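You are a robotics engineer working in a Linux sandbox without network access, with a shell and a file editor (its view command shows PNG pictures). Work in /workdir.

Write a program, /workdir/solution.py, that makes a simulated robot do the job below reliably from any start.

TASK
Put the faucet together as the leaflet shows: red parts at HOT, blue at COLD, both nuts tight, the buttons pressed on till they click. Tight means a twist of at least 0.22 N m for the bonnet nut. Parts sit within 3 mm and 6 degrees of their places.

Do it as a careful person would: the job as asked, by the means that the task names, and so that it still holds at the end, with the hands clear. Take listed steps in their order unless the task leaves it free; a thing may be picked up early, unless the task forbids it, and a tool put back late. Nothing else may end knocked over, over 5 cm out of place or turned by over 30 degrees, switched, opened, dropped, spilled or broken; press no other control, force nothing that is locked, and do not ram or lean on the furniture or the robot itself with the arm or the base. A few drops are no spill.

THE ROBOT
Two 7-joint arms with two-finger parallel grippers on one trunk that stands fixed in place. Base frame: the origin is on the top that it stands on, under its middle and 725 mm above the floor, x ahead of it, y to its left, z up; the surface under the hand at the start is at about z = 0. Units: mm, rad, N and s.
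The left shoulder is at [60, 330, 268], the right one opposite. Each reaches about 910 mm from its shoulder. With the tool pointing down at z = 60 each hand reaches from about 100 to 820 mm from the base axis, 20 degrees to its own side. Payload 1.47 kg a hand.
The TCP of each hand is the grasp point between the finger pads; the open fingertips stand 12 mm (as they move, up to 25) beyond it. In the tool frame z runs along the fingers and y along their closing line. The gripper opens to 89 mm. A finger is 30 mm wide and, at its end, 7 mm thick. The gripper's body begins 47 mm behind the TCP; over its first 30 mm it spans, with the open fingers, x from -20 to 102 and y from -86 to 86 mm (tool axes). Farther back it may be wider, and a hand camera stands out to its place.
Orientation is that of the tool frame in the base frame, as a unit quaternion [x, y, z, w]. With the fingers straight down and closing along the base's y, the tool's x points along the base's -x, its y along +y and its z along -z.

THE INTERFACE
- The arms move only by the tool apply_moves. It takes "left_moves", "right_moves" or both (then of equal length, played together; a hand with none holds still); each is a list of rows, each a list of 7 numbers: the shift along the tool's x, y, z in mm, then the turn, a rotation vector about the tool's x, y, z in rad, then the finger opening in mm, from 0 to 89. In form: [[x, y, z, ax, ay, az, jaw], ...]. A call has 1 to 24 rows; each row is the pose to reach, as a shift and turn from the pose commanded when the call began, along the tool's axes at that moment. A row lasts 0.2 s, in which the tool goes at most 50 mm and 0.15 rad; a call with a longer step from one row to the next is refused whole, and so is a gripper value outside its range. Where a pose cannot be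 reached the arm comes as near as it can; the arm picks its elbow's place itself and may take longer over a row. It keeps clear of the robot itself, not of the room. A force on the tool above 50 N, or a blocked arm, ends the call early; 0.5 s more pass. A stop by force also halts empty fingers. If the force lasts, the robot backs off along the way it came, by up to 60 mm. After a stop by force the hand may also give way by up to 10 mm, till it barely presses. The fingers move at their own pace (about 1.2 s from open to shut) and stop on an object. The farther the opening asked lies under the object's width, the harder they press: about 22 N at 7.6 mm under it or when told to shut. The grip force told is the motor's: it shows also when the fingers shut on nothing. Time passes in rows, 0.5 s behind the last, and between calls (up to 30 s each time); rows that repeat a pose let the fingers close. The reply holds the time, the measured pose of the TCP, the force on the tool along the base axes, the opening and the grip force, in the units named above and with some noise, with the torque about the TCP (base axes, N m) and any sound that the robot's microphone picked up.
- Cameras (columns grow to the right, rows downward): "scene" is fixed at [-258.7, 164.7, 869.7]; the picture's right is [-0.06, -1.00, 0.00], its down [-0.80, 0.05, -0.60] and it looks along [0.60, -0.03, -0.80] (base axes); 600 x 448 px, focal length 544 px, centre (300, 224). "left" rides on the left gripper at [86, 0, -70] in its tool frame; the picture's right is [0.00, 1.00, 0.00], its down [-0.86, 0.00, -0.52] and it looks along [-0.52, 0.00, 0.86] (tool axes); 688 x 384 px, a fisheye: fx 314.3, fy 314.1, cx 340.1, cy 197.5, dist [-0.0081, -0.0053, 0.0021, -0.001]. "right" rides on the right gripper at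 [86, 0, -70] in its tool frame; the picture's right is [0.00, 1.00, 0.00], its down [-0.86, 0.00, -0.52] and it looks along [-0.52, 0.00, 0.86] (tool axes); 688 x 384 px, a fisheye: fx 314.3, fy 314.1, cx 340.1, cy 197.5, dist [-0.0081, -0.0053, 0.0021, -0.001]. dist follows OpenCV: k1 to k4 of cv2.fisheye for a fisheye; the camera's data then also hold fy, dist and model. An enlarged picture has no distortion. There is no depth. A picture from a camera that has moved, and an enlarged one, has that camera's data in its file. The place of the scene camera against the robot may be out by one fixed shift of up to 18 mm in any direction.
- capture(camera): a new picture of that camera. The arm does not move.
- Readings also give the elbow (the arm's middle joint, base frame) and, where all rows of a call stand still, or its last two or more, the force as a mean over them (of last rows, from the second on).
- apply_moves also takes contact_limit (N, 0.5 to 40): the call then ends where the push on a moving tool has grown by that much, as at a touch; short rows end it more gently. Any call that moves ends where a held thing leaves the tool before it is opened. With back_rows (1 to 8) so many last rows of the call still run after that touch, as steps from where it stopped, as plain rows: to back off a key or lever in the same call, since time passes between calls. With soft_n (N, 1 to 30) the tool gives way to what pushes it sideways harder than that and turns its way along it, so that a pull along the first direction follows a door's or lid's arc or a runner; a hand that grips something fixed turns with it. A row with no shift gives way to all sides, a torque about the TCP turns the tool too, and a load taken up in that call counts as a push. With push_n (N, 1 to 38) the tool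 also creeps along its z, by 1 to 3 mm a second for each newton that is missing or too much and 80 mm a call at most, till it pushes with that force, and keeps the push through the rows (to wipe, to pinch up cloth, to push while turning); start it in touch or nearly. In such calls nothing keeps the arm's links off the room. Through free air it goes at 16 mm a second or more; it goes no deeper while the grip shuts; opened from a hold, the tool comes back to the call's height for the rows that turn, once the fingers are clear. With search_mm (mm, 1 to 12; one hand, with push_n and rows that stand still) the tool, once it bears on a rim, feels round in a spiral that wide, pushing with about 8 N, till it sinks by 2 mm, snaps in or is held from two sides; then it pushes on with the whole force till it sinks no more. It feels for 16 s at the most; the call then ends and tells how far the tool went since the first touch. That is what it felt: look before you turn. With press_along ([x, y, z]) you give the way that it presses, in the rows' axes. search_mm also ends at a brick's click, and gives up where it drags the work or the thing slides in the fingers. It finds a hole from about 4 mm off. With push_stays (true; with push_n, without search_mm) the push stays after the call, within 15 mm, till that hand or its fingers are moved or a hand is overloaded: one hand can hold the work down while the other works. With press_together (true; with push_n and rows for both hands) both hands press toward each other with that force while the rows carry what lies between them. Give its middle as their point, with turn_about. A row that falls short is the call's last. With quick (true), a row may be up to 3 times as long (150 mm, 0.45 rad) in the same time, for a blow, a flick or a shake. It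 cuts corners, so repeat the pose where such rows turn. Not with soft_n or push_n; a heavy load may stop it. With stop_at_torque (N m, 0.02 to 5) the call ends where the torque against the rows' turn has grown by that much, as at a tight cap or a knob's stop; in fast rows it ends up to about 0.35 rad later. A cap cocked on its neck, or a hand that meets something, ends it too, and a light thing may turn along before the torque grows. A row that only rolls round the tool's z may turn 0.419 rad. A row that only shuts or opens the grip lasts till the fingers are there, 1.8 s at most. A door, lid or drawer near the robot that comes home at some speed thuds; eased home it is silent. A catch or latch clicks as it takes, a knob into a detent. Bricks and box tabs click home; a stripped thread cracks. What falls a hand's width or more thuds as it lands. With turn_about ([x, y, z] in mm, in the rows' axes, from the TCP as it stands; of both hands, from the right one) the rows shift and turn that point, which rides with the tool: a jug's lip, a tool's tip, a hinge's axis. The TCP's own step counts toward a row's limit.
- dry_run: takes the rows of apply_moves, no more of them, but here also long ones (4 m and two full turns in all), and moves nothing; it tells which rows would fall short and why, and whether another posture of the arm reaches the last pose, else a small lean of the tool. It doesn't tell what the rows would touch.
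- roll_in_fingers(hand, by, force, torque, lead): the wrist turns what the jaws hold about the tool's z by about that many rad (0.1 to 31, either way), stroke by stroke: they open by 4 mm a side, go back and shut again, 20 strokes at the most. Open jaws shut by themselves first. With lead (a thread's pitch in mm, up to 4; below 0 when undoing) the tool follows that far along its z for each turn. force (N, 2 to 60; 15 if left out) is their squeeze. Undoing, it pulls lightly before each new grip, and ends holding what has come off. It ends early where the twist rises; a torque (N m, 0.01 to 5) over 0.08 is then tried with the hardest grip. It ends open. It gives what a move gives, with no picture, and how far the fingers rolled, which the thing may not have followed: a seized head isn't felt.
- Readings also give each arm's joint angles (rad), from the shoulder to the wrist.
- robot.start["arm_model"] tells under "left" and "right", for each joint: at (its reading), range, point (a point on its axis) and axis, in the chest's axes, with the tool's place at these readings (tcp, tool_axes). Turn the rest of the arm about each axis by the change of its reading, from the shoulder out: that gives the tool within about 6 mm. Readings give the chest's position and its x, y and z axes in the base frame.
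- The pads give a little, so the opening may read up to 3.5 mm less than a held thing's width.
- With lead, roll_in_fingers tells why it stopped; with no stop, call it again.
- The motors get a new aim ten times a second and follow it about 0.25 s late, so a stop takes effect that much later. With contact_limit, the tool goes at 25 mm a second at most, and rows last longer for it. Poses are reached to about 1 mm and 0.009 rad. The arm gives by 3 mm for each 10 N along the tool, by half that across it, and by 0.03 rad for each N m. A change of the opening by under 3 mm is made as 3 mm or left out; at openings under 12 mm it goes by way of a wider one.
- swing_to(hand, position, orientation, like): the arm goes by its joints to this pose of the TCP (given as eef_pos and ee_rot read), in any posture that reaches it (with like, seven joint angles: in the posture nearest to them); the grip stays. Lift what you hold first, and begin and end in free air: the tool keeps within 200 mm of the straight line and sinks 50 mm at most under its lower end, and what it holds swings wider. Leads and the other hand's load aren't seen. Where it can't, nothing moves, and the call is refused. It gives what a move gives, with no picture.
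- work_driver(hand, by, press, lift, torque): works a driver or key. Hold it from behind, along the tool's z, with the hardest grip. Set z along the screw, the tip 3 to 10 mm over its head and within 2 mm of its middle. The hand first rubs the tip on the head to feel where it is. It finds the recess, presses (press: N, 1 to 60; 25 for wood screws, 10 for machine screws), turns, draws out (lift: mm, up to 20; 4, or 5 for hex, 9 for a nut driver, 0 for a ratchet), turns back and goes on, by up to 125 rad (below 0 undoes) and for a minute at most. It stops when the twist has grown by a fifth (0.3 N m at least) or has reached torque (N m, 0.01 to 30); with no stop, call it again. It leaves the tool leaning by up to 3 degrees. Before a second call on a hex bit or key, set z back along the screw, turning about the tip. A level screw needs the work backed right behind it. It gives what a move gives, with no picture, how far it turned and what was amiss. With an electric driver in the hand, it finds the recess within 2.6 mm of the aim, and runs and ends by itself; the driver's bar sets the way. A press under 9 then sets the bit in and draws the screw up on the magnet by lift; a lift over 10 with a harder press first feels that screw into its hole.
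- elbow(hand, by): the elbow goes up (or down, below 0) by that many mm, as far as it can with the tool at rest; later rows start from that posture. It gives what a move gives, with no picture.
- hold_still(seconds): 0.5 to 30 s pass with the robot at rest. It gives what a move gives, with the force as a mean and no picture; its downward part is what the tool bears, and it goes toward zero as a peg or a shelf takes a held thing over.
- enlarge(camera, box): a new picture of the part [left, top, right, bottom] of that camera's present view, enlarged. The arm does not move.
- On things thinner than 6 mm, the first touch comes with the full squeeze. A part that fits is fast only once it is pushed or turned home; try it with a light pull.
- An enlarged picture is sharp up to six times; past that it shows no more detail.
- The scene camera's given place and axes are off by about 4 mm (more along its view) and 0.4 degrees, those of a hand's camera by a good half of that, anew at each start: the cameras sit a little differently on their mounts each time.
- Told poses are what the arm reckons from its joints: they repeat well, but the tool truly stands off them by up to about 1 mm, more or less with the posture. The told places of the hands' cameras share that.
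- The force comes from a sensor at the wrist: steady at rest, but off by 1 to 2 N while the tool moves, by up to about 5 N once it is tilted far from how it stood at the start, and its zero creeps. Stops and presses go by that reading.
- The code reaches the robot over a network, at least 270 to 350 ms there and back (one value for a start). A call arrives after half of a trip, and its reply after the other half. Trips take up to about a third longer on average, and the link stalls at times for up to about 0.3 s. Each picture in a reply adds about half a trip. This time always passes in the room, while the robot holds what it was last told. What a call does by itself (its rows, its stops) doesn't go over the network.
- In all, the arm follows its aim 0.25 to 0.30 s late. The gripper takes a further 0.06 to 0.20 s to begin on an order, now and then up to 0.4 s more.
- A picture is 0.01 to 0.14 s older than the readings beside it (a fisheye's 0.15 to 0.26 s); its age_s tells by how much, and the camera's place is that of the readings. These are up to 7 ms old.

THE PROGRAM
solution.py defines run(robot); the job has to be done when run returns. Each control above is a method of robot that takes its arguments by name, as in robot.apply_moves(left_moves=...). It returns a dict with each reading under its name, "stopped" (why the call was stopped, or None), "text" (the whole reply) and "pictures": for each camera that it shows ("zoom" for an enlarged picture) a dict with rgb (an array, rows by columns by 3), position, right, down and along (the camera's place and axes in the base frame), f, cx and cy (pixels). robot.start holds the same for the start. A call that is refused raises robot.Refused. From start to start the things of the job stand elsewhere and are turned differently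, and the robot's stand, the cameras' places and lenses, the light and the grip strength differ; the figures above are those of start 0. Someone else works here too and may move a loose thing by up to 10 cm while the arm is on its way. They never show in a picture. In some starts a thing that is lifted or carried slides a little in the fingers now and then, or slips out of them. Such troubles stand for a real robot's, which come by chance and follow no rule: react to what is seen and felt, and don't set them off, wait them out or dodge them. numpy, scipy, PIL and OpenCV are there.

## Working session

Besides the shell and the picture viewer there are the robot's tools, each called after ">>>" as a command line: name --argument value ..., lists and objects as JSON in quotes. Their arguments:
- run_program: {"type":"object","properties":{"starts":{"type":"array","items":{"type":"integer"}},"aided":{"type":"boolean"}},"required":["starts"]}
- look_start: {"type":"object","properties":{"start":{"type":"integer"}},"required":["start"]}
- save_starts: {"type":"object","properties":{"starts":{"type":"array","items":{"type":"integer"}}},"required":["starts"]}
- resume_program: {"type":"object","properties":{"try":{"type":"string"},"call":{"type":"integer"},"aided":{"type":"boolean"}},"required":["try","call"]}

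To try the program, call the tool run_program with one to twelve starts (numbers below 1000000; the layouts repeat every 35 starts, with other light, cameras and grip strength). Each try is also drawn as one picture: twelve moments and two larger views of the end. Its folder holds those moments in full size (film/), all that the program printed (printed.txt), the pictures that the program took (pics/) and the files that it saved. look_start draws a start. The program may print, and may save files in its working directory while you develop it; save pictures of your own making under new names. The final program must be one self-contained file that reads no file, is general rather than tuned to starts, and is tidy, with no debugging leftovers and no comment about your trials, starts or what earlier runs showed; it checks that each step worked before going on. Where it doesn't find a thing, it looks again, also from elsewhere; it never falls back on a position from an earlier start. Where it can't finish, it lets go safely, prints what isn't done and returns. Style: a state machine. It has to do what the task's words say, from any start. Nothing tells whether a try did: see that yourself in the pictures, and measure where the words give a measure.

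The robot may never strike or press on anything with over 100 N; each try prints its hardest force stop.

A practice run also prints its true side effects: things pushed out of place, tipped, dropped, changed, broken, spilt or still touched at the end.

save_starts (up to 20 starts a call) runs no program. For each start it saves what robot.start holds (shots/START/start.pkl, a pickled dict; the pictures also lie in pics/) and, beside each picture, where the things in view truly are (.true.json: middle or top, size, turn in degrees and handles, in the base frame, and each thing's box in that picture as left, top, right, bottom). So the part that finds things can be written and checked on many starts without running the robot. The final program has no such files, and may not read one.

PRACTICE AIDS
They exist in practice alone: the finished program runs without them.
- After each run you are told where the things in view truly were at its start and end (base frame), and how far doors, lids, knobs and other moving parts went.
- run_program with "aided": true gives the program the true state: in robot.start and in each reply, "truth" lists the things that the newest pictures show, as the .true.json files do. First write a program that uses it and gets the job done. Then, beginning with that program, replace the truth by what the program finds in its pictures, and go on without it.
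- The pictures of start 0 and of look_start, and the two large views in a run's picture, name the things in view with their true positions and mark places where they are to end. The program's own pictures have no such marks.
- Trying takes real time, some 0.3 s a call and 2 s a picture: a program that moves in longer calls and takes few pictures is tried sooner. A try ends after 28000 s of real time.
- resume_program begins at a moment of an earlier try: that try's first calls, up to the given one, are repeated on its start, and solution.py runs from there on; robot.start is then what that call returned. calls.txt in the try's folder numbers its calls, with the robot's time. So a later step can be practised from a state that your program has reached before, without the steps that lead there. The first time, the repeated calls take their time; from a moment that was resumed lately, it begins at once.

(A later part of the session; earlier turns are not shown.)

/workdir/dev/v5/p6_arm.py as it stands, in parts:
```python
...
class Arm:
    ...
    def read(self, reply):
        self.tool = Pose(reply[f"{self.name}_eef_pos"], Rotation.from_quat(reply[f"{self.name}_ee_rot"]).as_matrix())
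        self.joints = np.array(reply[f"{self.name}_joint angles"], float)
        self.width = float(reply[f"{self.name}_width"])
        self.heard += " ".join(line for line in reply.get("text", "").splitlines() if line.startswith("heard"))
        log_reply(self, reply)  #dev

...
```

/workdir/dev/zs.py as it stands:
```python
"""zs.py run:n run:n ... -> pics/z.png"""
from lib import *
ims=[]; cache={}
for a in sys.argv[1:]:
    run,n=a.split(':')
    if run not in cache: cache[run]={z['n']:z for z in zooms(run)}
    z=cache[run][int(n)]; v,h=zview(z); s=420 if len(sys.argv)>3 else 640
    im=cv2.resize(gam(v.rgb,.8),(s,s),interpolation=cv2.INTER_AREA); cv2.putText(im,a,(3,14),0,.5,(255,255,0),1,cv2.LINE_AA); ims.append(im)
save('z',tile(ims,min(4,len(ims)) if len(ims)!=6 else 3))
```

```bash
cd /workdir/runs; ls 017_start38/film; cd /workdir/dev; cat > t_z.py <<'E'
"""t_z.py run t0 t1: list zooms with times"""
import sys,re
run,t0,t1=sys.argv[1],float(sys.argv[2]),float(sys.argv[3])
L=open('/workdir/runs/%s/log.txt'%run).read().splitlines()
for i,l in enumerate(L):
    p=l.split()
    if len(p)>1 and p[1]=='zoom' and t0<=float(p[0])<=t1:
        print(l, '|', ' ;; '.join(x[7:120] for x in L[i+1:i+4] if 'locate' in x or 'found' in x or 'leaning' in x)[:230])
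E
python3 t_z.py 017_start38 789 880 | cut -c1-260; python3 t_z.py 017_start44 777 850| cut -c1-260
```

```text
00_0s.png
01_34s.png
02_68s.png
03_105s.png
04_151s.png
05_216s.png
06_347s.png
07_556s.png
08_763s.png
09_944s.png
10_1102s.png
11_1235s.png
 795.9 zoom 58 right [298.76 426.69  10.  ] | locate handle [[305.5 415.2  17. ] tilt 48 yaw 146.5 sup 0.32 fill 0.29 alone 0.71] ;;   leaning [[308.3 420.1  17.1] tilt 56 yaw 109.1 sup 0.45 fill 0.24 alone 0.74] -6.35 ;; locate nut [[327.7 431.6  19.3] tilt 9
 795.9 zoom 59 right [407.69  -2.76  10.  ] | locate rod [[378.5 -23.8   4.9] tilt 86 yaw 45.6 sup 0.67 fill -0.12 alone 1.00] ;; locate rod [[ 525.8 -129.8    4.9] tilt 86 yaw 128.4 sup 0.29 fill 0.00 alone 1.00]
 795.9 zoom 60 right [502.55 -95.14  10.  ] | locate rod [[ 525.8 -129.8    4.9] tilt 86 yaw 128.4 sup 0.29 fill 0.00 alone 1.00] ;; locate rod [[ 616.1 -137.9    4.9] tilt 86 yaw 122.1 sup 0.27 fill 0.83 alone -0.15]
 795.9 zoom 61 right [ 550.31 -142.37   10.  ] | locate rod [[ 616.1 -137.9    4.9] tilt 86 yaw 122.1 sup 0.27 fill 0.83 alone -0.15] ;;   leaning [[ 611.3 -138.9   14. ] tilt 147 yaw -81.9 sup 0.75 fill 0.74 alone -0.03] -22.05
 795.9 zoom 62 right [363.41 -25.94  10.  ] | locate rod [[335.2  -9.    4.9] tilt 86 yaw 122.5 sup 0.63 fill -0.16 alone 0.92] ;; locate rod [[378.6 -23.7   4.9] tilt 86 yaw 45.6 sup 0.65 fill -0.09 alone 1.00]
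 795.9 zoom 63 right [336.67 -11.76  10.  ] | locate rod [[378.6 -23.7   4.9] tilt 86 yaw 45.6 sup 0.65 fill -0.09 alone 1.00] ;; locate rod [[327.2 -71.1   4.9] tilt 86 yaw -140.7 sup 0.25 fill -0.05 alone 1.00]
 795.9 zoom 64 right [301.7  -89.68  10.  ] | locate rod [[327.2 -71.1   4.9] tilt 86 yaw -140.7 sup 0.25 fill -0.05 alone 1.00]
 808.8 zoom 65 right [345.12 -21.68  10.  ] | locate rod [[337.8  -1.6   4.9] tilt 86 yaw 113.1 sup 0.82 fill 0.36 alone 0.92] ;; found rod [337.8   -1.61   4.93] 86
 808.8 zoom 66 right [ 103.63 -288.1    10.  ] | locate rod [[  88.2 -343.6    4.9] tilt 86 yaw -86.5 sup 0.06 fill 0.85 alone -0.69] ;;   leaning [[ 101.5 -344.8   12.1] tilt 105 yaw -111.2 sup 0.09 fill 0.84 alone -0.62] -4.11
 816.9 zoom 67 right [290.02 463.32  10.  ] | locate blue cartridge [[318.4 467.9  15.7] tilt 80 yaw 7.7 sup 0.20 fill 0.26 alone -0.40] ;;   leaning [[280.7 468.6  16.6] tilt 51 yaw -81.5 sup 0.20 fill 0.62 alone -0.30] -12.02 ;; locate blue button [[275.  47
 816.9 zoom 68 right [298.46 425.7   10.  ] | locate handle [[306.7 415.3  17. ] tilt 48 yaw 149.5 sup 0.28 fill 0.26 alone 0.68] ;;   leaning [[306.3 432.7   5. ] tilt 58 yaw 110.7 sup 0.47 fill 0.22 alone 0.74] -18.89 ;; locate nut [[294.8 438.4   7.1] tilt 
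 816.9 zoom 69 right [301.95 427.25  10.  ] | locate rod [[273.9 456.1   4.9] tilt 86 yaw -67.5 sup 0.31 fill 0.74 alone 0.01] ;;   leaning [[278.  439.5  14.7] tilt 92 yaw -81.9 sup 0.27 fill 0.77 alone 0.08] 6.50
 816.9 zoom 70 right [162.01 532.2   10.  ] | locate rod [[124.4 547.1   4.9] tilt 86 yaw -138.9 sup 0.11 fill 0.86 alone -0.61] ;;   leaning [[173.8 576.1  13.8] tilt 109 yaw 8.6 sup 0.17 fill 0.83 alone -0.42] -4.69
 816.9 zoom 71 right [ 86.91 461.15  10.  ] | locate rod [[ 50.7 473.3   4.9] tilt 86 yaw -136.7 sup 0.07 fill 0.84 alone -0.32] ;;   leaning [[ 46.8 450.3  14. ] tilt 93 yaw 50.9 sup 0.08 fill 0.83 alone -0.61] 5.11
 816.9 zoom 72 right [412.62  -5.98  10.  ] | locate rod [[380.3 -25.5   4.9] tilt 86 yaw 46.1 sup 0.67 fill -0.01 alone 1.00] ;; locate rod [[436.6 -30.6   4.9] tilt 86 yaw 137.6 sup 0.24 fill -0.06 alone 1.00]
 816.9 zoom 73 right [446.1  -38.58  10.  ] | locate rod [[436.6 -30.6   4.9] tilt 86 yaw 137.6 sup 0.24 fill -0.06 alone 1.00] ;; locate rod [[ 524.1 -126.2    4.9] tilt 86 yaw 130.5 sup 0.25 fill 0.00 alone 1.00]
 816.9 zoom 74 right [ 519.78 -111.58   10.  ] | locate rod [[ 524.1 -126.2    4.9] tilt 86 yaw 130.5 sup 0.25 fill 0.00 alone 1.00] ;; locate rod [[339.6  -9.3   4.9] tilt 86 yaw 119.5 sup 0.69 fill -0.05 alone 0.93]
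 816.9 zoom 75 right [349.48 -22.24  10.  ] | locate rod [[339.6  -9.3   4.9] tilt 86 yaw 119.5 sup 0.69 fill -0.05 alone 0.93] ;; locate rod [[334.3 -71.7   4.9] tilt 86 yaw -135.9 sup 0.59 fill 0.00 alone 1.00]
 816.9 zoom 76 right [298.47 -90.92  10.  ] | locate rod [[334.3 -71.7   4.9] tilt 86 yaw -135.9 sup 0.59 fill 0.00 alone 1.00]
 835.2 zoom 77 right [58.04  6.69 10.  ] | locate rod [[17.3 -8.6  4.9] tilt 86 yaw 44.5 sup 0.14 fill 0.31 alone 0.82] ;;   leaning [[ 19.3 -18.3  12.9] tilt 88 yaw 30.0 sup 0.16 fill 0.36 alone 0.91] 7.16
 835.2 zoom 78 right [  11.81 -282.5    10.  ] | locate rod [[  -4.  -317.3    4.9] tilt 86 yaw -117.8 sup 0.15 fill 0.81 alone -0.48] ;;   leaning [[  10.9 -294.4   15.4] tilt 50 yaw -127.1 sup 0.17 fill 0.75 alone -0.15] -12.04
 835.2 zoom 79 right [  92.26 -277.23   10.  ] | locate rod [[  95.7 -331.2    4.9] tilt 86 yaw -73.9 sup 0.07 fill 0.85 alone -0.58] ;;   leaning [[ 104.1 -332.4   14.5] tilt 106 yaw -94.2 sup 0.07 fill 0.84 alone -0.57] -2.41
 835.2 zoom 80 right [338.46 -11.73  10.  ] | locate rod [[340.   -4.4   4.9] tilt 86 yaw 113.3 sup 0.78 fill 0.11 alone 0.95] ;;   leaning [[338.2  -9.1   9.6] tilt 64 yaw 120.5 sup 0.80 fill 0.16 alone 0.95] -9.73 ;; found rod [339.99  -4.45   4.93] 86
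 835.2 zoom 81 right [366.93 -23.38  10.  ] | locate rod [[340.2  -4.9   4.9] tilt 86 yaw 113.4 sup 0.76 fill 0.14 alone 0.96] ;;   leaning [[338.3  -9.1   9.6] tilt 64 yaw 120.6 sup 0.79 fill 0.17 alone 0.95] -9.73
 835.2 zoom 82 right [ 191.26 -535.86   10.  ] | locate rod [[ 161.8 -562.8    4.9] tilt 86 yaw -43.6 sup 0.17 fill 0.84 alone -0.77] ;;   leaning [[ 159.2 -534.9   15.1] tilt 67 yaw -17.3 sup 0.42 fill 0.86 alone -0.84] -2.21
 850.1 zoom 83 right [339.99  -4.45   4.93] | locate rod [[343.1 -22.6   4.9] tilt 86 yaw 127.3 sup 0.71 fill 0.00 alone 1.00] ;;   leaning [[335.8  -1.8  19. ] tilt 153 yaw -49.2 sup 0.68 fill -0.09 alone 0.96] -18.73
 860.4 zoom 84 right [291.52 467.26  10.  ] | locate blue cartridge [[285.4 439.8  11.9] tilt 101 yaw -152.8 sup 0.33 fill 0.14 alone -0.03] ;;   leaning [[279.8 471.1  15.8] tilt 50 yaw -83.5 sup 0.19 fill 0.58 alone -0.27] -13.30 ;; locate blue button [[274.
 860.4 zoom 85 right [298.85 426.66  10.  ] | locate handle [[306. 415.  17.] tilt 48 yaw 147.4 sup 0.28 fill 0.28 alone 0.70] ;;   leaning [[308.3 419.4  16.9] tilt 53 yaw 125.6 sup 0.47 fill 0.23 alone 0.77] -4.97 ;; locate nut [[292.5 440.7   7.1] tilt 0 ya
 860.4 zoom 86 right [302.7  429.61  10.  ] | locate rod [[274.9 456.8   4.9] tilt 86 yaw -67.5 sup 0.22 fill 0.79 alone -0.14] ;;   leaning [[275.7 446.   16. ] tilt 90 yaw -90.6 sup 0.29 fill 0.69 alone 0.08] 9.10
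 860.4 zoom 87 right [ 85.09 459.13  10.  ] | locate rod [[ 37.6 456.8   4.9] tilt 86 yaw -128.7 sup 0.24 fill 0.83 alone -0.37] ;;   leaning [[ 95.9 497.7  13.8] tilt 89 yaw 49.4 sup 0.14 fill 0.81 alone -0.36] 7.38
 860.4 zoom 88 right [426.65 -19.94  10.  ] | locate rod [[379.8 -24.7   4.9] tilt 86 yaw 45.9 sup 0.66 fill -0.01 alone 1.00] ;; locate rod [[ 525.1 -127.9    4.9] tilt 86 yaw -37.8 sup 0.30 fill -0.01 alone 1.00]
 860.4 zoom 89 right [ 509.11 -101.39   10.  ] | locate rod [[ 525.1 -127.9    4.9] tilt 86 yaw -37.8 sup 0.30 fill -0.01 alone 1.00] ;; locate rod [[379.8 -24.6   4.9] tilt 86 yaw 45.9 sup 0.67 fill -0.01 alone 1.00]
 860.4 zoom 90 right [359.29 -29.75  10.  ] | locate rod [[379.8 -24.6   4.9] tilt 86 yaw 45.9 sup 0.67 fill -0.01 alone 1.00] ;; locate rod [[339.   -8.5   4.9] tilt 86 yaw 119.9 sup 0.63 fill -0.06 alone 0.92]
 860.4 zoom 91 right [335.02  -7.47  10.  ] | locate rod [[339.   -8.5   4.9] tilt 86 yaw 119.9 sup 0.63 fill -0.06 alone 0.92] ;; locate rod [[328.5 -72.3   4.9] tilt 86 yaw -140.8 sup 0.27 fill -0.00 alone 1.00]
 860.4 zoom 92 right [299.88 -90.86  10.  ] | locate rod [[328.5 -72.3   4.9] tilt 86 yaw -140.8 sup 0.27 fill -0.00 alone 1.00]
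 877.2 zoom 93 right [  11.14 -282.1    10.  ] | locate rod [[  -7.8 -311.8    4.9] tilt 86 yaw 36.2 sup 0.18 fill 0.80 alone -0.31] ;;   leaning [[  10.1 -294.7   15.1] tilt 49 yaw -127.1 sup 0.19 fill 0.75 alone -0.12] -12.51
 877.2 zoom 94 right [  95.15 -277.97   10.  ] | locate rod [[  96.7 -299.6    4.9] tilt 86 yaw 130.6 sup 0.12 fill 0.84 alone -0.49] ;;   leaning [[  94.6 -297.9   14.1] tilt 91 yaw 130.2 sup 0.14 fill 0.84 alone -0.83] 6.78
 877.2 zoom 95 right [337.44 -11.2   10.  ] | locate rod [[333.  -64.9   4.9] tilt 86 yaw 45.3 sup 0.39 fill 0.74 alone 0.95] ;;   leaning [[334.  -13.3  21.9] tilt 56 yaw 121.7 sup 0.88 fill 0.24 alone 0.93] -2.35 ;; found rod [333.26 -14.32  24.28] 56
 877.2 zoom 96 right [370.42 -19.07  10.  ] | locate rod [[339.   -3.5   4.9] tilt 86 yaw 111.9 sup 0.82 fill 0.25 alone 0.89] ;; found rod [339.01  -3.53   4.93] 86
 877.2 zoom 97 right [ 179.55 -525.32   10.  ] | locate rod [[ 147.6 -541.     4.9] tilt 86 yaw -40.6 sup 0.45 fill 0.85 alone -0.79] ;;   leaning [[ 146.  -524.2   15.4] tilt 67 yaw -17.2 sup 0.42 fill 0.86 alone -0.90] -2.02
 785.9 zoom 68 left [919.81 193.29  10.  ] | locate handle [[902. 180.  17.] tilt 48 yaw 63.9 sup 0.25 fill 0.18 alone 0.84] ;;   leaning [[910.9 184.1  15.3] tilt 43 yaw 68.5 sup 0.42 fill 0.20 alone 0.90] -1.65 ;; locate nut [[925.3 153.8  19.3] tilt 90 yaw 
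 785.9 zoom 69 left [ 423.5  -115.09   10.  ] | locate rod [[ 484.2 -104.5    4.9] tilt 86 yaw 45.3 sup 0.75 fill 0.76 alone -0.04] ;;   leaning [[ 407.5 -131.8   12.4] tilt 89 yaw 49.8 sup 0.82 fill 0.36 alone 1.00] 5.94 ;; found rod [ 484.25 -104.49    4.93]
 785.9 zoom 70 left [ 394.85 -150.12   10.  ] | locate rod [[ 398.  -192.2    4.9] tilt 86 yaw -132.2 sup 0.34 fill 0.84 alone -0.08] ;;   leaning [[ 408.8 -172.    24.3] tilt 70 yaw -137.0 sup 0.70 fill 0.73 alone 0.02] 8.32
 785.9 zoom 71 left [592.67 217.69  10.  ] | locate rod [[578.1 212.3   4.9] tilt 86 yaw 46.9 sup 0.69 fill -0.15 alone 1.00]
 802.4 zoom 72 right [ 484.25 -104.49    4.93] | locate rod [[ 484.1 -103.9    4.9] tilt 86 yaw 47.0 sup 0.39 fill 0.70 alone -0.01] ;;   leaning [[477.7 -79.2  37.8] tilt 118 yaw 61.1 sup 0.78 fill 0.80 alone 0.16] 14.57
 809.6 zoom 73 right [ 420.44 -117.24   10.  ] | locate rod [[ 418.3 -169.7    4.9] tilt 86 yaw 44.9 sup 0.72 fill 0.75 alone -0.03] ;;   leaning [[ 406.5 -135.4    5.3] tilt 90 yaw -125.4 sup 0.82 fill 0.07 alone 1.00] -1.72 ;; found rod [ 418.3  -169.69    4
 815.5 zoom 74 right [ 418.3  -169.69    4.93] | locate rod [[ 418.7 -169.5    4.9] tilt 86 yaw 44.9 sup 0.40 fill 0.78 alone -0.00] ;;   leaning [[ 413.4 -141.    38.8] tilt 116 yaw 60.7 sup 0.77 fill 0.82 alone 0.20] 16.56
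 821.8 zoom 75 right [243.03   6.97  10.  ] | locate rod [[255.1   1.2   4.9] tilt 86 yaw -45.7 sup 0.41 fill -0.00 alone 1.00] ;; locate rod [[255.3   1.1   4.9] tilt 86 yaw -45.7 sup 0.41 fill -0.00 alone 1.00]
 821.8 zoom 76 right [277.74 -28.45  10.  ] | locate rod [[255.3   1.1   4.9] tilt 86 yaw -45.7 sup 0.41 fill -0.00 alone 1.00] ;; locate rod [[ 431.7 -156.3    4.9] tilt 86 yaw 45.0 sup 0.73 fill 0.73 alone -0.05]
 821.8 zoom 77 right [ 419.94 -115.93   10.  ] | locate rod [[ 431.7 -156.3    4.9] tilt 86 yaw 45.0 sup 0.73 fill 0.73 alone -0.05] ;;   leaning [[ 404.4 -136.3    8.9] tilt 88 yaw 49.5 sup 0.79 fill 0.24 alone 1.00] 2.82 ;; found rod [ 431.69 -156.26    4.93
 821.8 zoom 78 right [ 392.01 -148.16   10.  ] | locate rod [[ 398.2 -188.8    4.9] tilt 86 yaw -136.8 sup 0.74 fill 0.74 alone 0.08] ;;   leaning [[ 404.1 -135.9    4.7] tilt 88 yaw 51.6 sup 0.93 fill 0.20 alone 1.00] -1.38 ;; found rod [ 403.84 -135.94    6.
 841.9 zoom 79 left [ 403.84 -135.94    6.06] | locate rod [[ 402.3 -135.4    4.9] tilt 86 yaw 50.5 sup 0.91 fill 0.53 alone 1.00]
```

View /workdir/runs/017_start38/film.png

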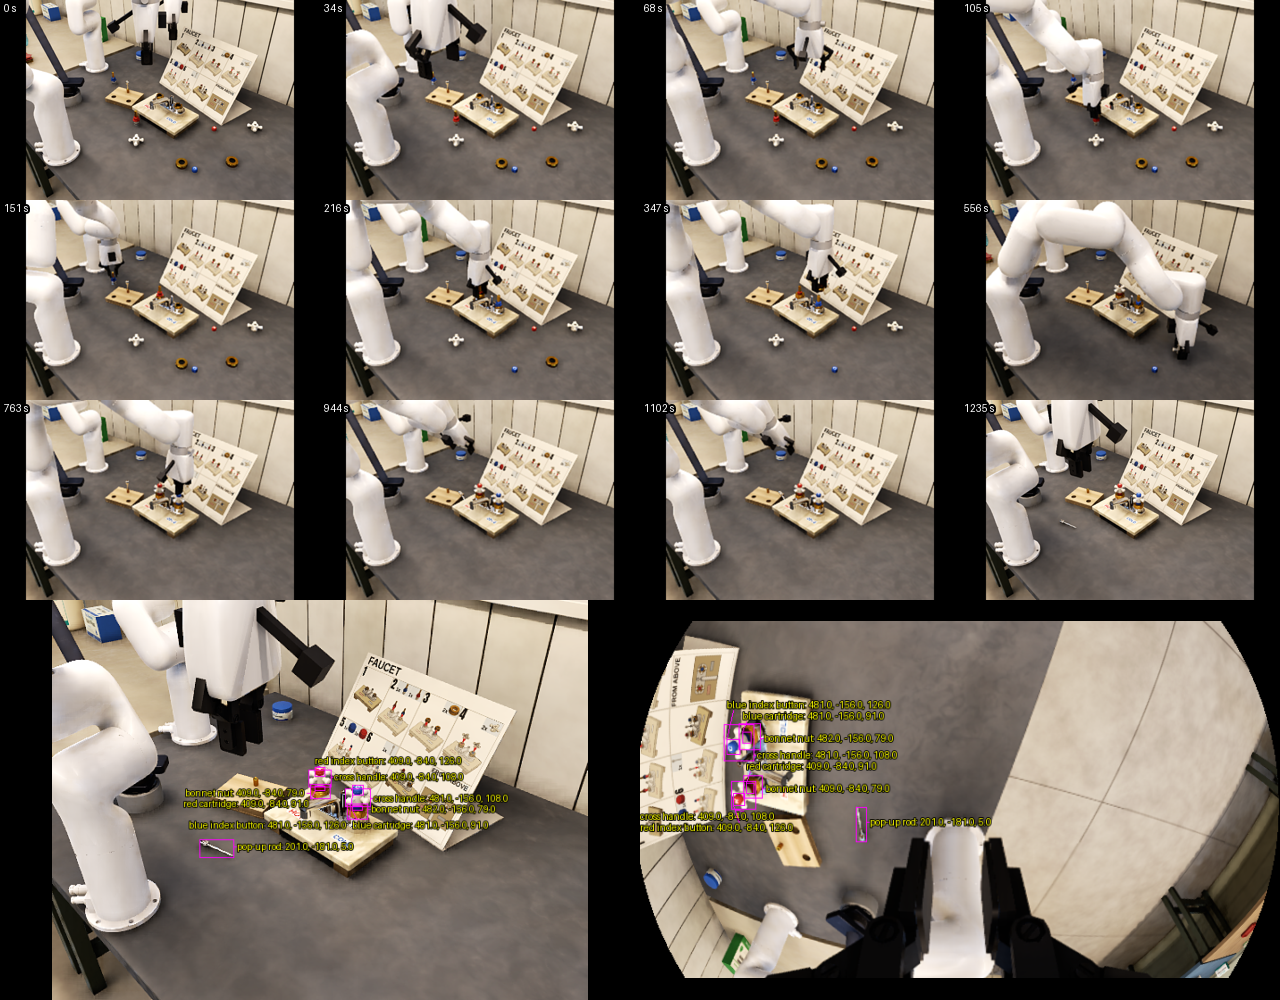

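```bash
cd /workdir/dev; timeout 100 python3 zs.py 017_start38:65 017_start38:83 017_start38:95 017_start38:62 017_start44:69 017_start44:73 017_start44:78 017_start44:79; cd ../runs;  awk '$1>=841 && $1<=855' 017_start44/log.txt | cut -c1-150; grep -v '   ->' 017_start38/log.txt | awk '$1>=916' | grep -E 'SETBACK|grasp \(|found|STATE (give|finish|set)' | cut -c1-170
```

```text
 841.9    -> [ 391.9 -127.1   84.2] yaw 142.3 w 88.70 f [0.2, 0.0, 0.3] Tz 0.00 q3 0.05  
 841.9 zoom 79 left [ 403.84 -135.94    6.06]
 841.9 locate rod [[ 402.3 -135.4    4.9] tilt 86 yaw 50.5 sup 0.91 fill 0.53 alone 1.00]
 841.9 move left [ 392.92 -127.64   17.74] 89 {'contact_limit': 6}
 847.1    -> [ 392.7 -128.3   18.3] yaw 140.6 w 88.70 f [-0.4, 0.0, 0.4] Tz 0.00 q3 0.06  
 847.1 move left [ 392.92 -127.64   17.74] 0 {}
 849.3    -> [ 398.1 -131.8   31.2] yaw 140.7 w 30.80 f [0.4, 1.4, 4.7] Tz 0.00 q3 0.08 stopped in row 1 (left hand): the held thing left the tool; th
 849.3 move left [ 398.1 -131.8   31.2] 89.00 {}
 852.1    -> [ 399.2 -131.8   32.3] yaw 140.9 w 88.70 f [-0.2, 0.0, 0.3] Tz 0.00 q3 0.08  
 852.1 move left [ 371.36 -109.85   77.53] 89.00 {}
 853.4    -> [ 370.3 -109.5   74.6] yaw 140.5 w 88.70 f [-0.3, 0.1, 1.1] Tz 0.00 q3 0.10  
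 853.4 SETBACK the fingers didn't close on the rod
 853.4 STATE recover rod at the middle
 853.4 move left [ 370.3  -109.5   113.74] 89.00 {}
 854.6    -> [ 370.1 -109.3  114.4] yaw 140.5 w 88.70 f [-0.3, -0.1, 0.2] Tz 0.00 q3 0.11  
 854.6 STATE choose rod at the middle
 854.6 grasp None
 854.6 grasp ('right', 'rod', array([ 423.1 , -147.65,   17.74]), array([134.97,  -5.  ]), 11, 2.6, 1.1, 230)
 854.6 STATE pick rod at the middle
 854.6 swing left [335.85 281.38 460.  ] [267.62   0.  ]
 916.7 found rod [340.06  -4.43   4.93] 86
 916.7 grasp ('right', 'rod', array([345.98, -18.18,  26.6 ]), array([113.29,   0.  ]), 0, -1.1, 2.3, 206)
 931.8 SETBACK the rod is no longer where it was
 961.1 found rod [339.58  -4.9    4.93] 86
 961.1 SETBACK there is no way to grip the rod
 994.1 found rod [339.39  -4.84   4.93] 86
 994.1 SETBACK there is no way to grip the rod
1024.8 found rod [339.59  -4.66   4.93] 86
1024.8 SETBACK there is no way to grip the rod
1054.5 found rod [339.67  -4.65   4.93] 86
1054.5 SETBACK there is no way to grip the rod
1088.1 found rod [339.59  -4.72   4.93] 86
1088.1 SETBACK there is no way to grip the rod
1121.1 found rod [339.72  -4.16   4.93] 86
1121.1 SETBACK there is no way to grip the rod
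1152.8 found rod [340.04  -5.1    4.93] 86
1152.8 grasp ('right', 'rod', array([346.02, -18.82,  26.6 ]), array([113.53,   0.  ]), 0, -0.8, 2.3, 252)
1178.2 STATE set_down rod at the middle
1194.3 grasp ('left', 'rod', array([206.4 , 223.93,  57.23]), array([255.32, -20.  ]), 0, 45.8, 7.0, 141)
1217.6 STATE set_down rod at the middle
1230.7 STATE finish rod at the middle
```

View /workdir/pics/z.png

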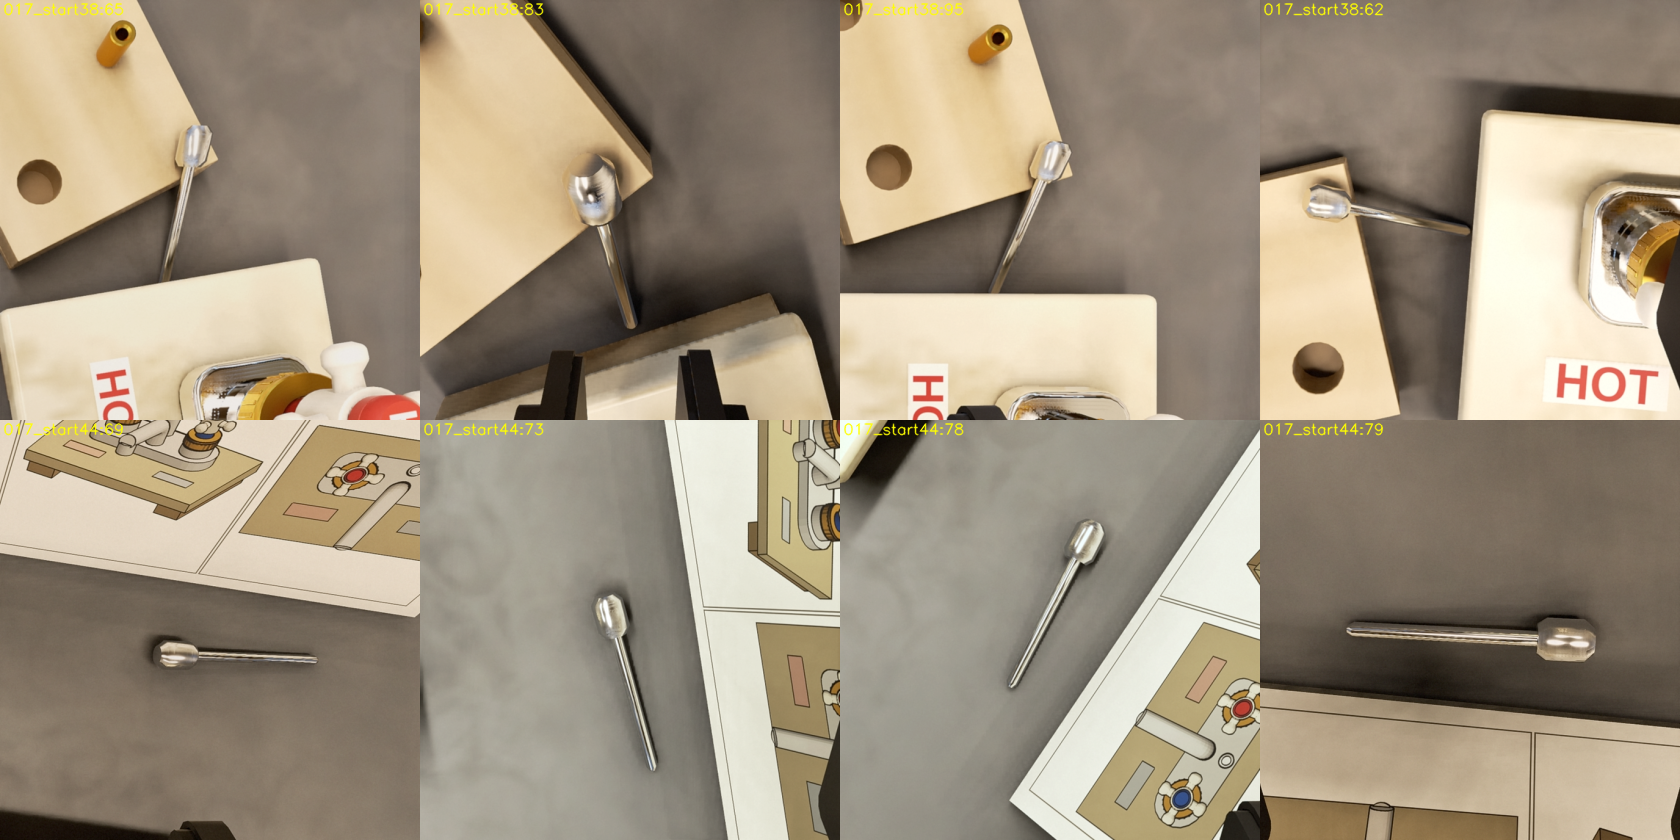

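View /workdir/runs/017_start42/film.png

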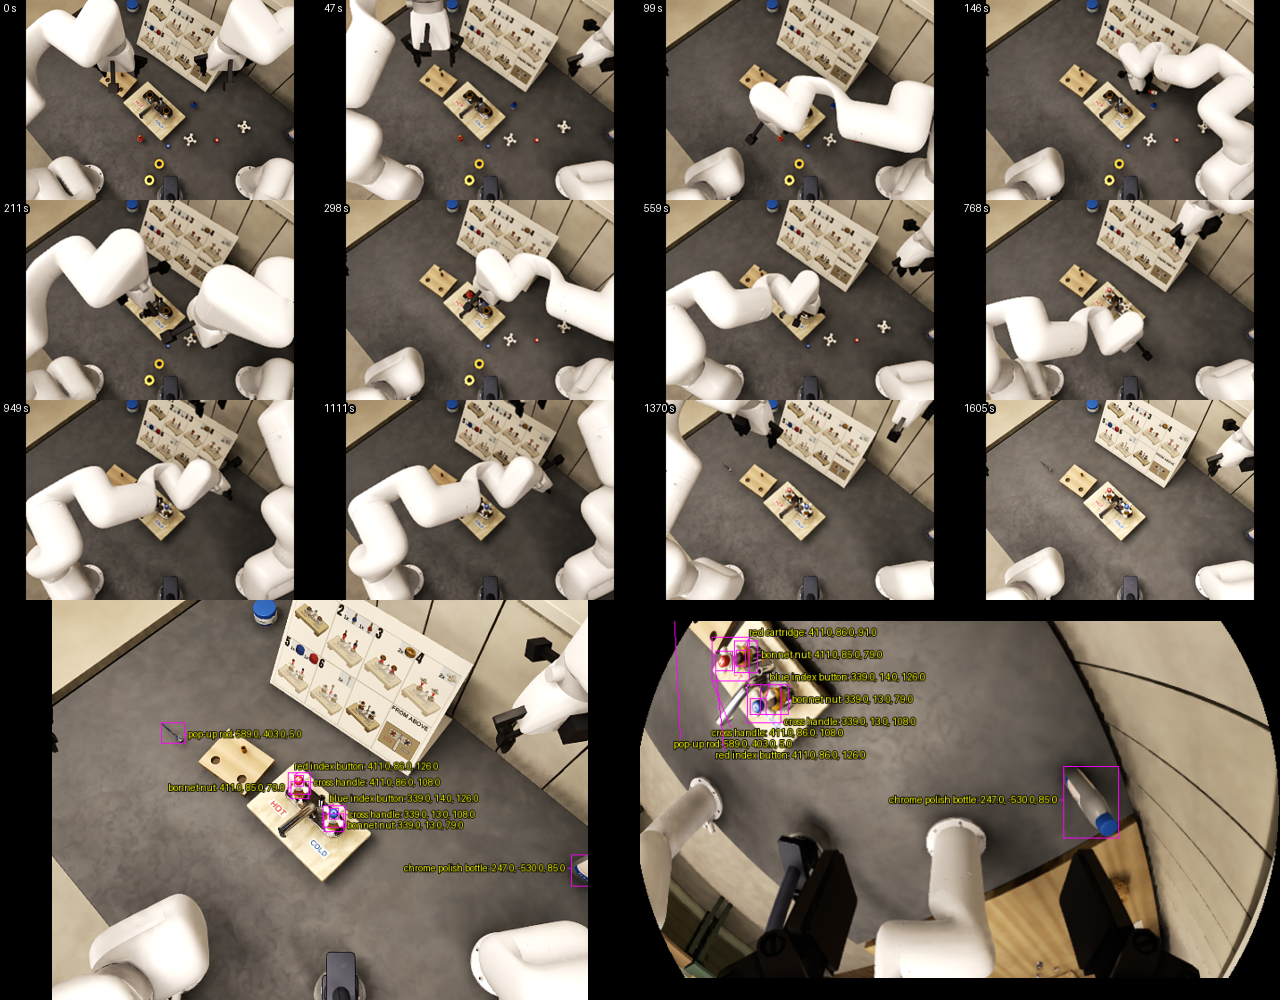

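```bash
cd /workdir/dev; python3 t_z.py 017_start46 0 40 | cut -c1-280 | head -30; python3 t_z.py 017_start52 0 40| cut -c1-280 | head -30; ls ../runs/017_start46/pics | head -30
```

```text
  14.6 zoom 1 left [297.72 290.78  10.  ] | locate red cartridge [[299.2 290.3  34.5] tilt 0 yaw 78.6 sup 0.99 fill 0.38 alone -0.07] ;; locate red button [[296.  290.4   6.1] tilt 180 yaw 180.0 sup 0.52 fill 0.90 alone 0.45] ;;   leaning [[294.8 290.9   8.1] tilt 134 yaw -
  14.6 zoom 2 left [ 316.13 -124.6    10.  ] | locate red cartridge [[ 321.7 -122.6   34.5] tilt 0 yaw 92.8 sup 0.12 fill -0.39 alone 1.00] ;; locate red button [[ 317.  -130.1    6.1] tilt 0 yaw 0.0 sup 1.00 fill 0.88 alone 1.00]
  14.6 zoom 3 left [215.98 132.65  10.  ] | locate blue cartridge [[217.3 132.8  34.5] tilt 0 yaw 104.3 sup 0.99 fill 0.57 alone 1.00] ;; locate blue button [[217.5 132.7   6.1] tilt 180 yaw 180.0 sup 0.58 fill 0.65 alone 0.17] ;;   leaning [[219.9 133.8  23. ] tilt 46 yaw 
  14.6 zoom 4 left [ 235.15 -533.34   10.  ] | locate blue cartridge [[ 216.6 -552.9   11.9] tilt 102 yaw -5.7 sup 0.16 fill 0.11 alone 0.29] ;;   leaning [[ 244.1 -529.8   14.6] tilt 173 yaw -94.9 sup 0.28 fill 0.46 alone 0.32] -20.01 ;; locate blue button [[ 243.4 -542.     
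  14.6 zoom 5 left [ 281.92 -169.36   10.  ] | locate blue cartridge [[ 282.  -159.6   15.4] tilt 81 yaw 70.4 sup 0.13 fill -0.35 alone 1.00] ;; locate blue button [[ 282.2 -175.1    6.1] tilt 0 yaw 0.0 sup 1.00 fill 0.86 alone 1.00]
  14.6 zoom 6 left [ 135.14 -190.98   10.  ] | locate nut [[ 134.6 -193.     7.1] tilt 0 yaw 0.0 sup 0.73 fill 0.88 alone 1.00] ;;   leaning [[ 136.5 -189.2   12.4] tilt 4 yaw 89.7 sup 0.84 fill 0.84 alone 1.00] 3.88 ;; found nut [ 134.55 -192.97    7.15] 0
  14.6 zoom 7 left [200.55 -54.71  10.  ] | locate nut [[200.2 -55.7   7.1] tilt 0 yaw 0.0 sup 0.77 fill 0.90 alone 1.00] ;;   leaning [[202.4 -51.8  16.1] tilt 4 yaw 179.6 sup 0.90 fill 0.85 alone 1.00] 7.50 ;; found nut [200.21 -55.67   7.15] 0
  14.6 zoom 8 left [336.79 -18.21  50.  ] | locate nut [[320.7 -37.6  59.3] tilt 90 yaw -133.3 sup 0.20 fill -0.16 alone 1.00] ;; locate nut [[580.9 209.1  31.1] tilt 0 yaw 0.0 sup 0.14 fill 0.00 alone 0.85]
  14.6 zoom 9 left [608.63 210.57  34.  ] | locate nut [[580.9 209.1  31.1] tilt 0 yaw 0.0 sup 0.14 fill 0.00 alone 0.85] ;;   leaning [[607.1 222.5  42.2] tilt 60 yaw 21.3 sup 0.50 fill -0.31 alone 1.00] 21.88 ;; locate nut [[602.2 234.2  19.3] tilt 90 yaw -68.7 sup 0.22 f
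  14.6 zoom 10 left [ -35.38 -333.74   10.  ] | locate handle [[ -10.3 -340.6   12. ] tilt 0 yaw 46.6 sup 0.13 fill 0.86 alone -0.33] ;;   leaning [[  -9.2 -336.1   13.8] tilt 147 yaw -45.3 sup 0.15 fill 0.86 alone -0.32] -6.44 ;; locate nut [[  -7.4 -334.    19.3] tilt 90 yaw 
  14.6 zoom 11 left [151.25  15.33  10.  ] | locate handle [[155.   17.7  12. ] tilt 0 yaw 72.7 sup 1.00 fill 0.81 alone 1.00] ;; locate nut [[160.5   7.1  19.3] tilt 90 yaw 134.2 sup 0.20 fill -0.79 alone 1.00] ;; found handle [154.97  17.73  12.  ] 0
  14.6 zoom 12 left [436.29 -34.86  10.  ] | locate handle [[438.2 -34.1  12. ] tilt 0 yaw 51.7 sup 0.85 fill 0.74 alone 1.00] ;; locate nut [[463.7 -63.1   7.1] tilt 0 yaw 0.0 sup 0.00 fill -1.00 alone -1.00] ;; found handle [438.17 -34.11  12.  ] 0
  33.8 zoom 13 right [ 244.38 -510.65   10.  ] | locate blue cartridge [[ 243.8 -508.    11.9] tilt 103 yaw -105.8 sup 0.24 fill 0.01 alone 0.59] ;;   leaning [[ 230.3 -536.2   16.7] tilt 130 yaw 47.7 sup 0.44 fill 0.45 alone 0.03] -7.93 ;; locate blue button [[ 243.7 -512.1    
  33.8 zoom 14 right [ 214.14 -625.9    10.  ] | locate handle [[ 212.7 -603.9   17. ] tilt 48 yaw 36.5 sup 0.15 fill 0.88 alone -0.20] ;;   leaning [[ 222.6 -602.    18.4] tilt 93 yaw -23.4 sup 0.12 fill 0.88 alone -0.21] -8.05 ;; locate nut [[ 203.3 -648.    19.3] tilt 90 yaw 
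  33.8 zoom 15 right [ 227.28 -549.65   10.  ] | locate handle [[ 229.8 -543.    28. ] tilt 90 yaw 141.3 sup 0.28 fill 0.85 alone 0.12] ;;   leaning [[ 229.2 -545.7   25.3] tilt 107 yaw -178.4 sup 0.37 fill 0.86 alone -0.05] -2.87 ;; locate nut [[ 240.9 -532.5   19.3] tilt 90 ya
  10.0 zoom 1 left [390.23 -45.43  10.  ] | locate red cartridge [[393.4 -42.2  15.4] tilt 81 yaw 4.4 sup 0.20 fill -0.39 alone 1.00] ;; locate red button [[391.6 -46.2   6.1] tilt 0 yaw 0.0 sup 1.00 fill 0.83 alone 1.00]
  10.0 zoom 2 left [477.56 -14.74  10.  ] | locate red cartridge [[476.1 -15.3  34.5] tilt 0 yaw 46.3 sup 0.56 fill 0.04 alone 1.00] ;;   leaning [[480.8 -20.5  18.4] tilt 1 yaw -92.9 sup 0.52 fill 0.05 alone 1.00] -16.25 ;; locate red button [[476.5 -10.6   9.4] tilt 90 ya
  10.0 zoom 3 left [ 269.78 -173.18   10.  ] | locate blue cartridge [[ 271.3 -163.2   15.4] tilt 80 yaw 66.4 sup 0.12 fill -0.35 alone 1.00] ;; locate blue button [[ 270.8 -178.8    6.1] tilt 0 yaw 0.0 sup 1.00 fill 0.85 alone 1.00]
  10.0 zoom 4 left [ 309.74 -458.67   10.  ] | locate blue cartridge [[ 298.5 -473.1   11.9] tilt 96 yaw -9.2 sup 0.24 fill 0.16 alone 0.30] ;;   leaning [[ 322.8 -452.7   16. ] tilt 175 yaw 90.7 sup 0.31 fill 0.52 alone 0.23] -18.65 ;; locate blue button [[ 323.3 -462.8    6.
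  10.0 zoom 5 left [538.8   69.56  10.  ] | locate blue cartridge [[535.3  71.3  34.5] tilt 0 yaw 172.6 sup 0.97 fill 0.60 alone 1.00] ;; locate blue button [[539.6  72.    9.4] tilt 90 yaw -53.9 sup 0.47 fill 0.84 alone 0.18] ;;   leaning [[534.2  71.4  35. ] tilt 11 yaw -
  10.0 zoom 6 left [ -62.85 -313.33   10.  ] | locate nut [[ -65.8 -331.6    7.1] tilt 0 yaw 0.0 sup 0.10 fill 0.08 alone 0.74] ;;   leaning [[ -52.1 -310.4   16.3] tilt 47 yaw -127.3 sup 0.39 fill 0.64 alone 0.74] -2.60
  10.0 zoom 7 left [194.51 230.04  10.  ] | locate nut [[195.1 230.7   7.1] tilt 0 yaw 0.0 sup 0.95 fill 0.86 alone 1.00] ;; found nut [195.09 230.69   7.15] 0
  10.0 zoom 8 left [ 209.25 -592.57   10.  ] | locate nut [[ 206.8 -588.7   19.3] tilt 90 yaw 135.3 sup 0.05 fill 0.19 alone 0.70] ;;   leaning [[ 211.1 -573.9   15.1] tilt 139 yaw -137.4 sup 0.32 fill 0.47 alone 0.64] -2.81
  10.0 zoom 9 left [337.43 245.15  10.  ] | locate nut [[338.2 245.9   7.1] tilt 0 yaw 0.0 sup 0.91 fill 0.40 alone 1.00] ;; found nut [338.22 245.87   7.15] 0
  10.0 zoom 10 left [593.13 179.75  10.  ] | locate nut [[615.9 186.3  19.3] tilt 90 yaw -60.0 sup 0.00 fill -0.04 alone 0.99] ;; locate nut [[583.3 214.8  43.3] tilt 90 yaw -96.8 sup 0.16 fill -0.32 alone 1.00]
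  10.0 zoom 11 left [599.63 215.47  34.  ] | locate nut [[583.3 214.8  43.3] tilt 90 yaw -96.8 sup 0.16 fill -0.32 alone 1.00] ;; locate handle [[  -3.3 -337.9   12. ] tilt 0 yaw 49.6 sup 0.14 fill 0.82 alone -0.37]
  10.0 zoom 12 left [ -30.57 -331.35   10.  ] | locate handle [[  -3.3 -337.9   12. ] tilt 0 yaw 49.6 sup 0.14 fill 0.82 alone -0.37] ;;   leaning [[  -6.2 -356.    14.2] tilt 108 yaw 54.4 sup 0.20 fill 0.82 alone -0.48] -12.46 ;; locate nut [[ -51.6 -329.1   19.3] tilt 90 yaw 
  10.0 zoom 13 left [177.07  73.07  10.  ] | locate handle [[179.4  74.8  12. ] tilt 0 yaw 26.4 sup 0.99 fill 0.75 alone 1.00] ;; locate nut [[189.1  77.3  19.3] tilt 90 yaw 124.8 sup 0.33 fill -0.77 alone 1.00] ;; found handle [179.4   74.83  12.  ] 0
  10.0 zoom 14 left [326.22 -96.09  10.  ] | locate handle [[327.4 -92.7  12. ] tilt 0 yaw 8.8 sup 1.00 fill 0.79 alone 1.00] ;; locate nut [[323.8 -83.1  19.3] tilt 90 yaw -0.9 sup 0.29 fill -0.80 alone 1.00] ;; found handle [327.43 -92.74  12.  ] 0
  31.1 zoom 15 right [ 311.05 -449.19   10.  ] | locate blue cartridge [[ 298.2 -477.1   11.9] tilt 102 yaw 56.4 sup 0.37 fill 0.13 alone 0.03] ;;   leaning [[ 307.  -461.6   21.8] tilt 148 yaw 44.7 sup 0.51 fill 0.52 alone -0.19] -9.14 ;; locate blue button [[ 317.8 -446.4    9
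  31.1 zoom 16 right [ 304.8  -481.02   10.  ] | locate handle [[ 305.5 -500.    22.9] tilt 101 yaw 17.5 sup 0.19 fill 0.90 alone -0.63] ;;   leaning [[ 299.4 -504.9   11.1] tilt 132 yaw 131.5 sup 0.31 fill 0.89 alone -0.42] -14.22 ;; locate nut [[ 320.  -461.    19.3] tilt 90 y
000_left.json
000_left.png
000_right.json
000_right.png
000_scene.json
000_scene.png
004_left.json
004_left.png
005_right.json
005_right.png
008_zoom.json
008_zoom.png
009_zoom.json
009_zoom.png
010_zoom.json
010_zoom.png
011_zoom.json
011_zoom.png
013_zoom.json
013_zoom.png
014_zoom.json
014_zoom.png
015_zoom.json
015_zoom.png
016_zoom.json
016_zoom.png
018_zoom.json
018_zoom.png
019_zoom.json
019_zoom.png
```

```bash
cd /workdir/dev; timeout 100 python3 zs.py 017_start46:1 017_start52:2 017_start46:12 017_start46:4 017_start46:13 017_start46:6 017_start52:9 017_start52:5
```

```text
(no output)
```

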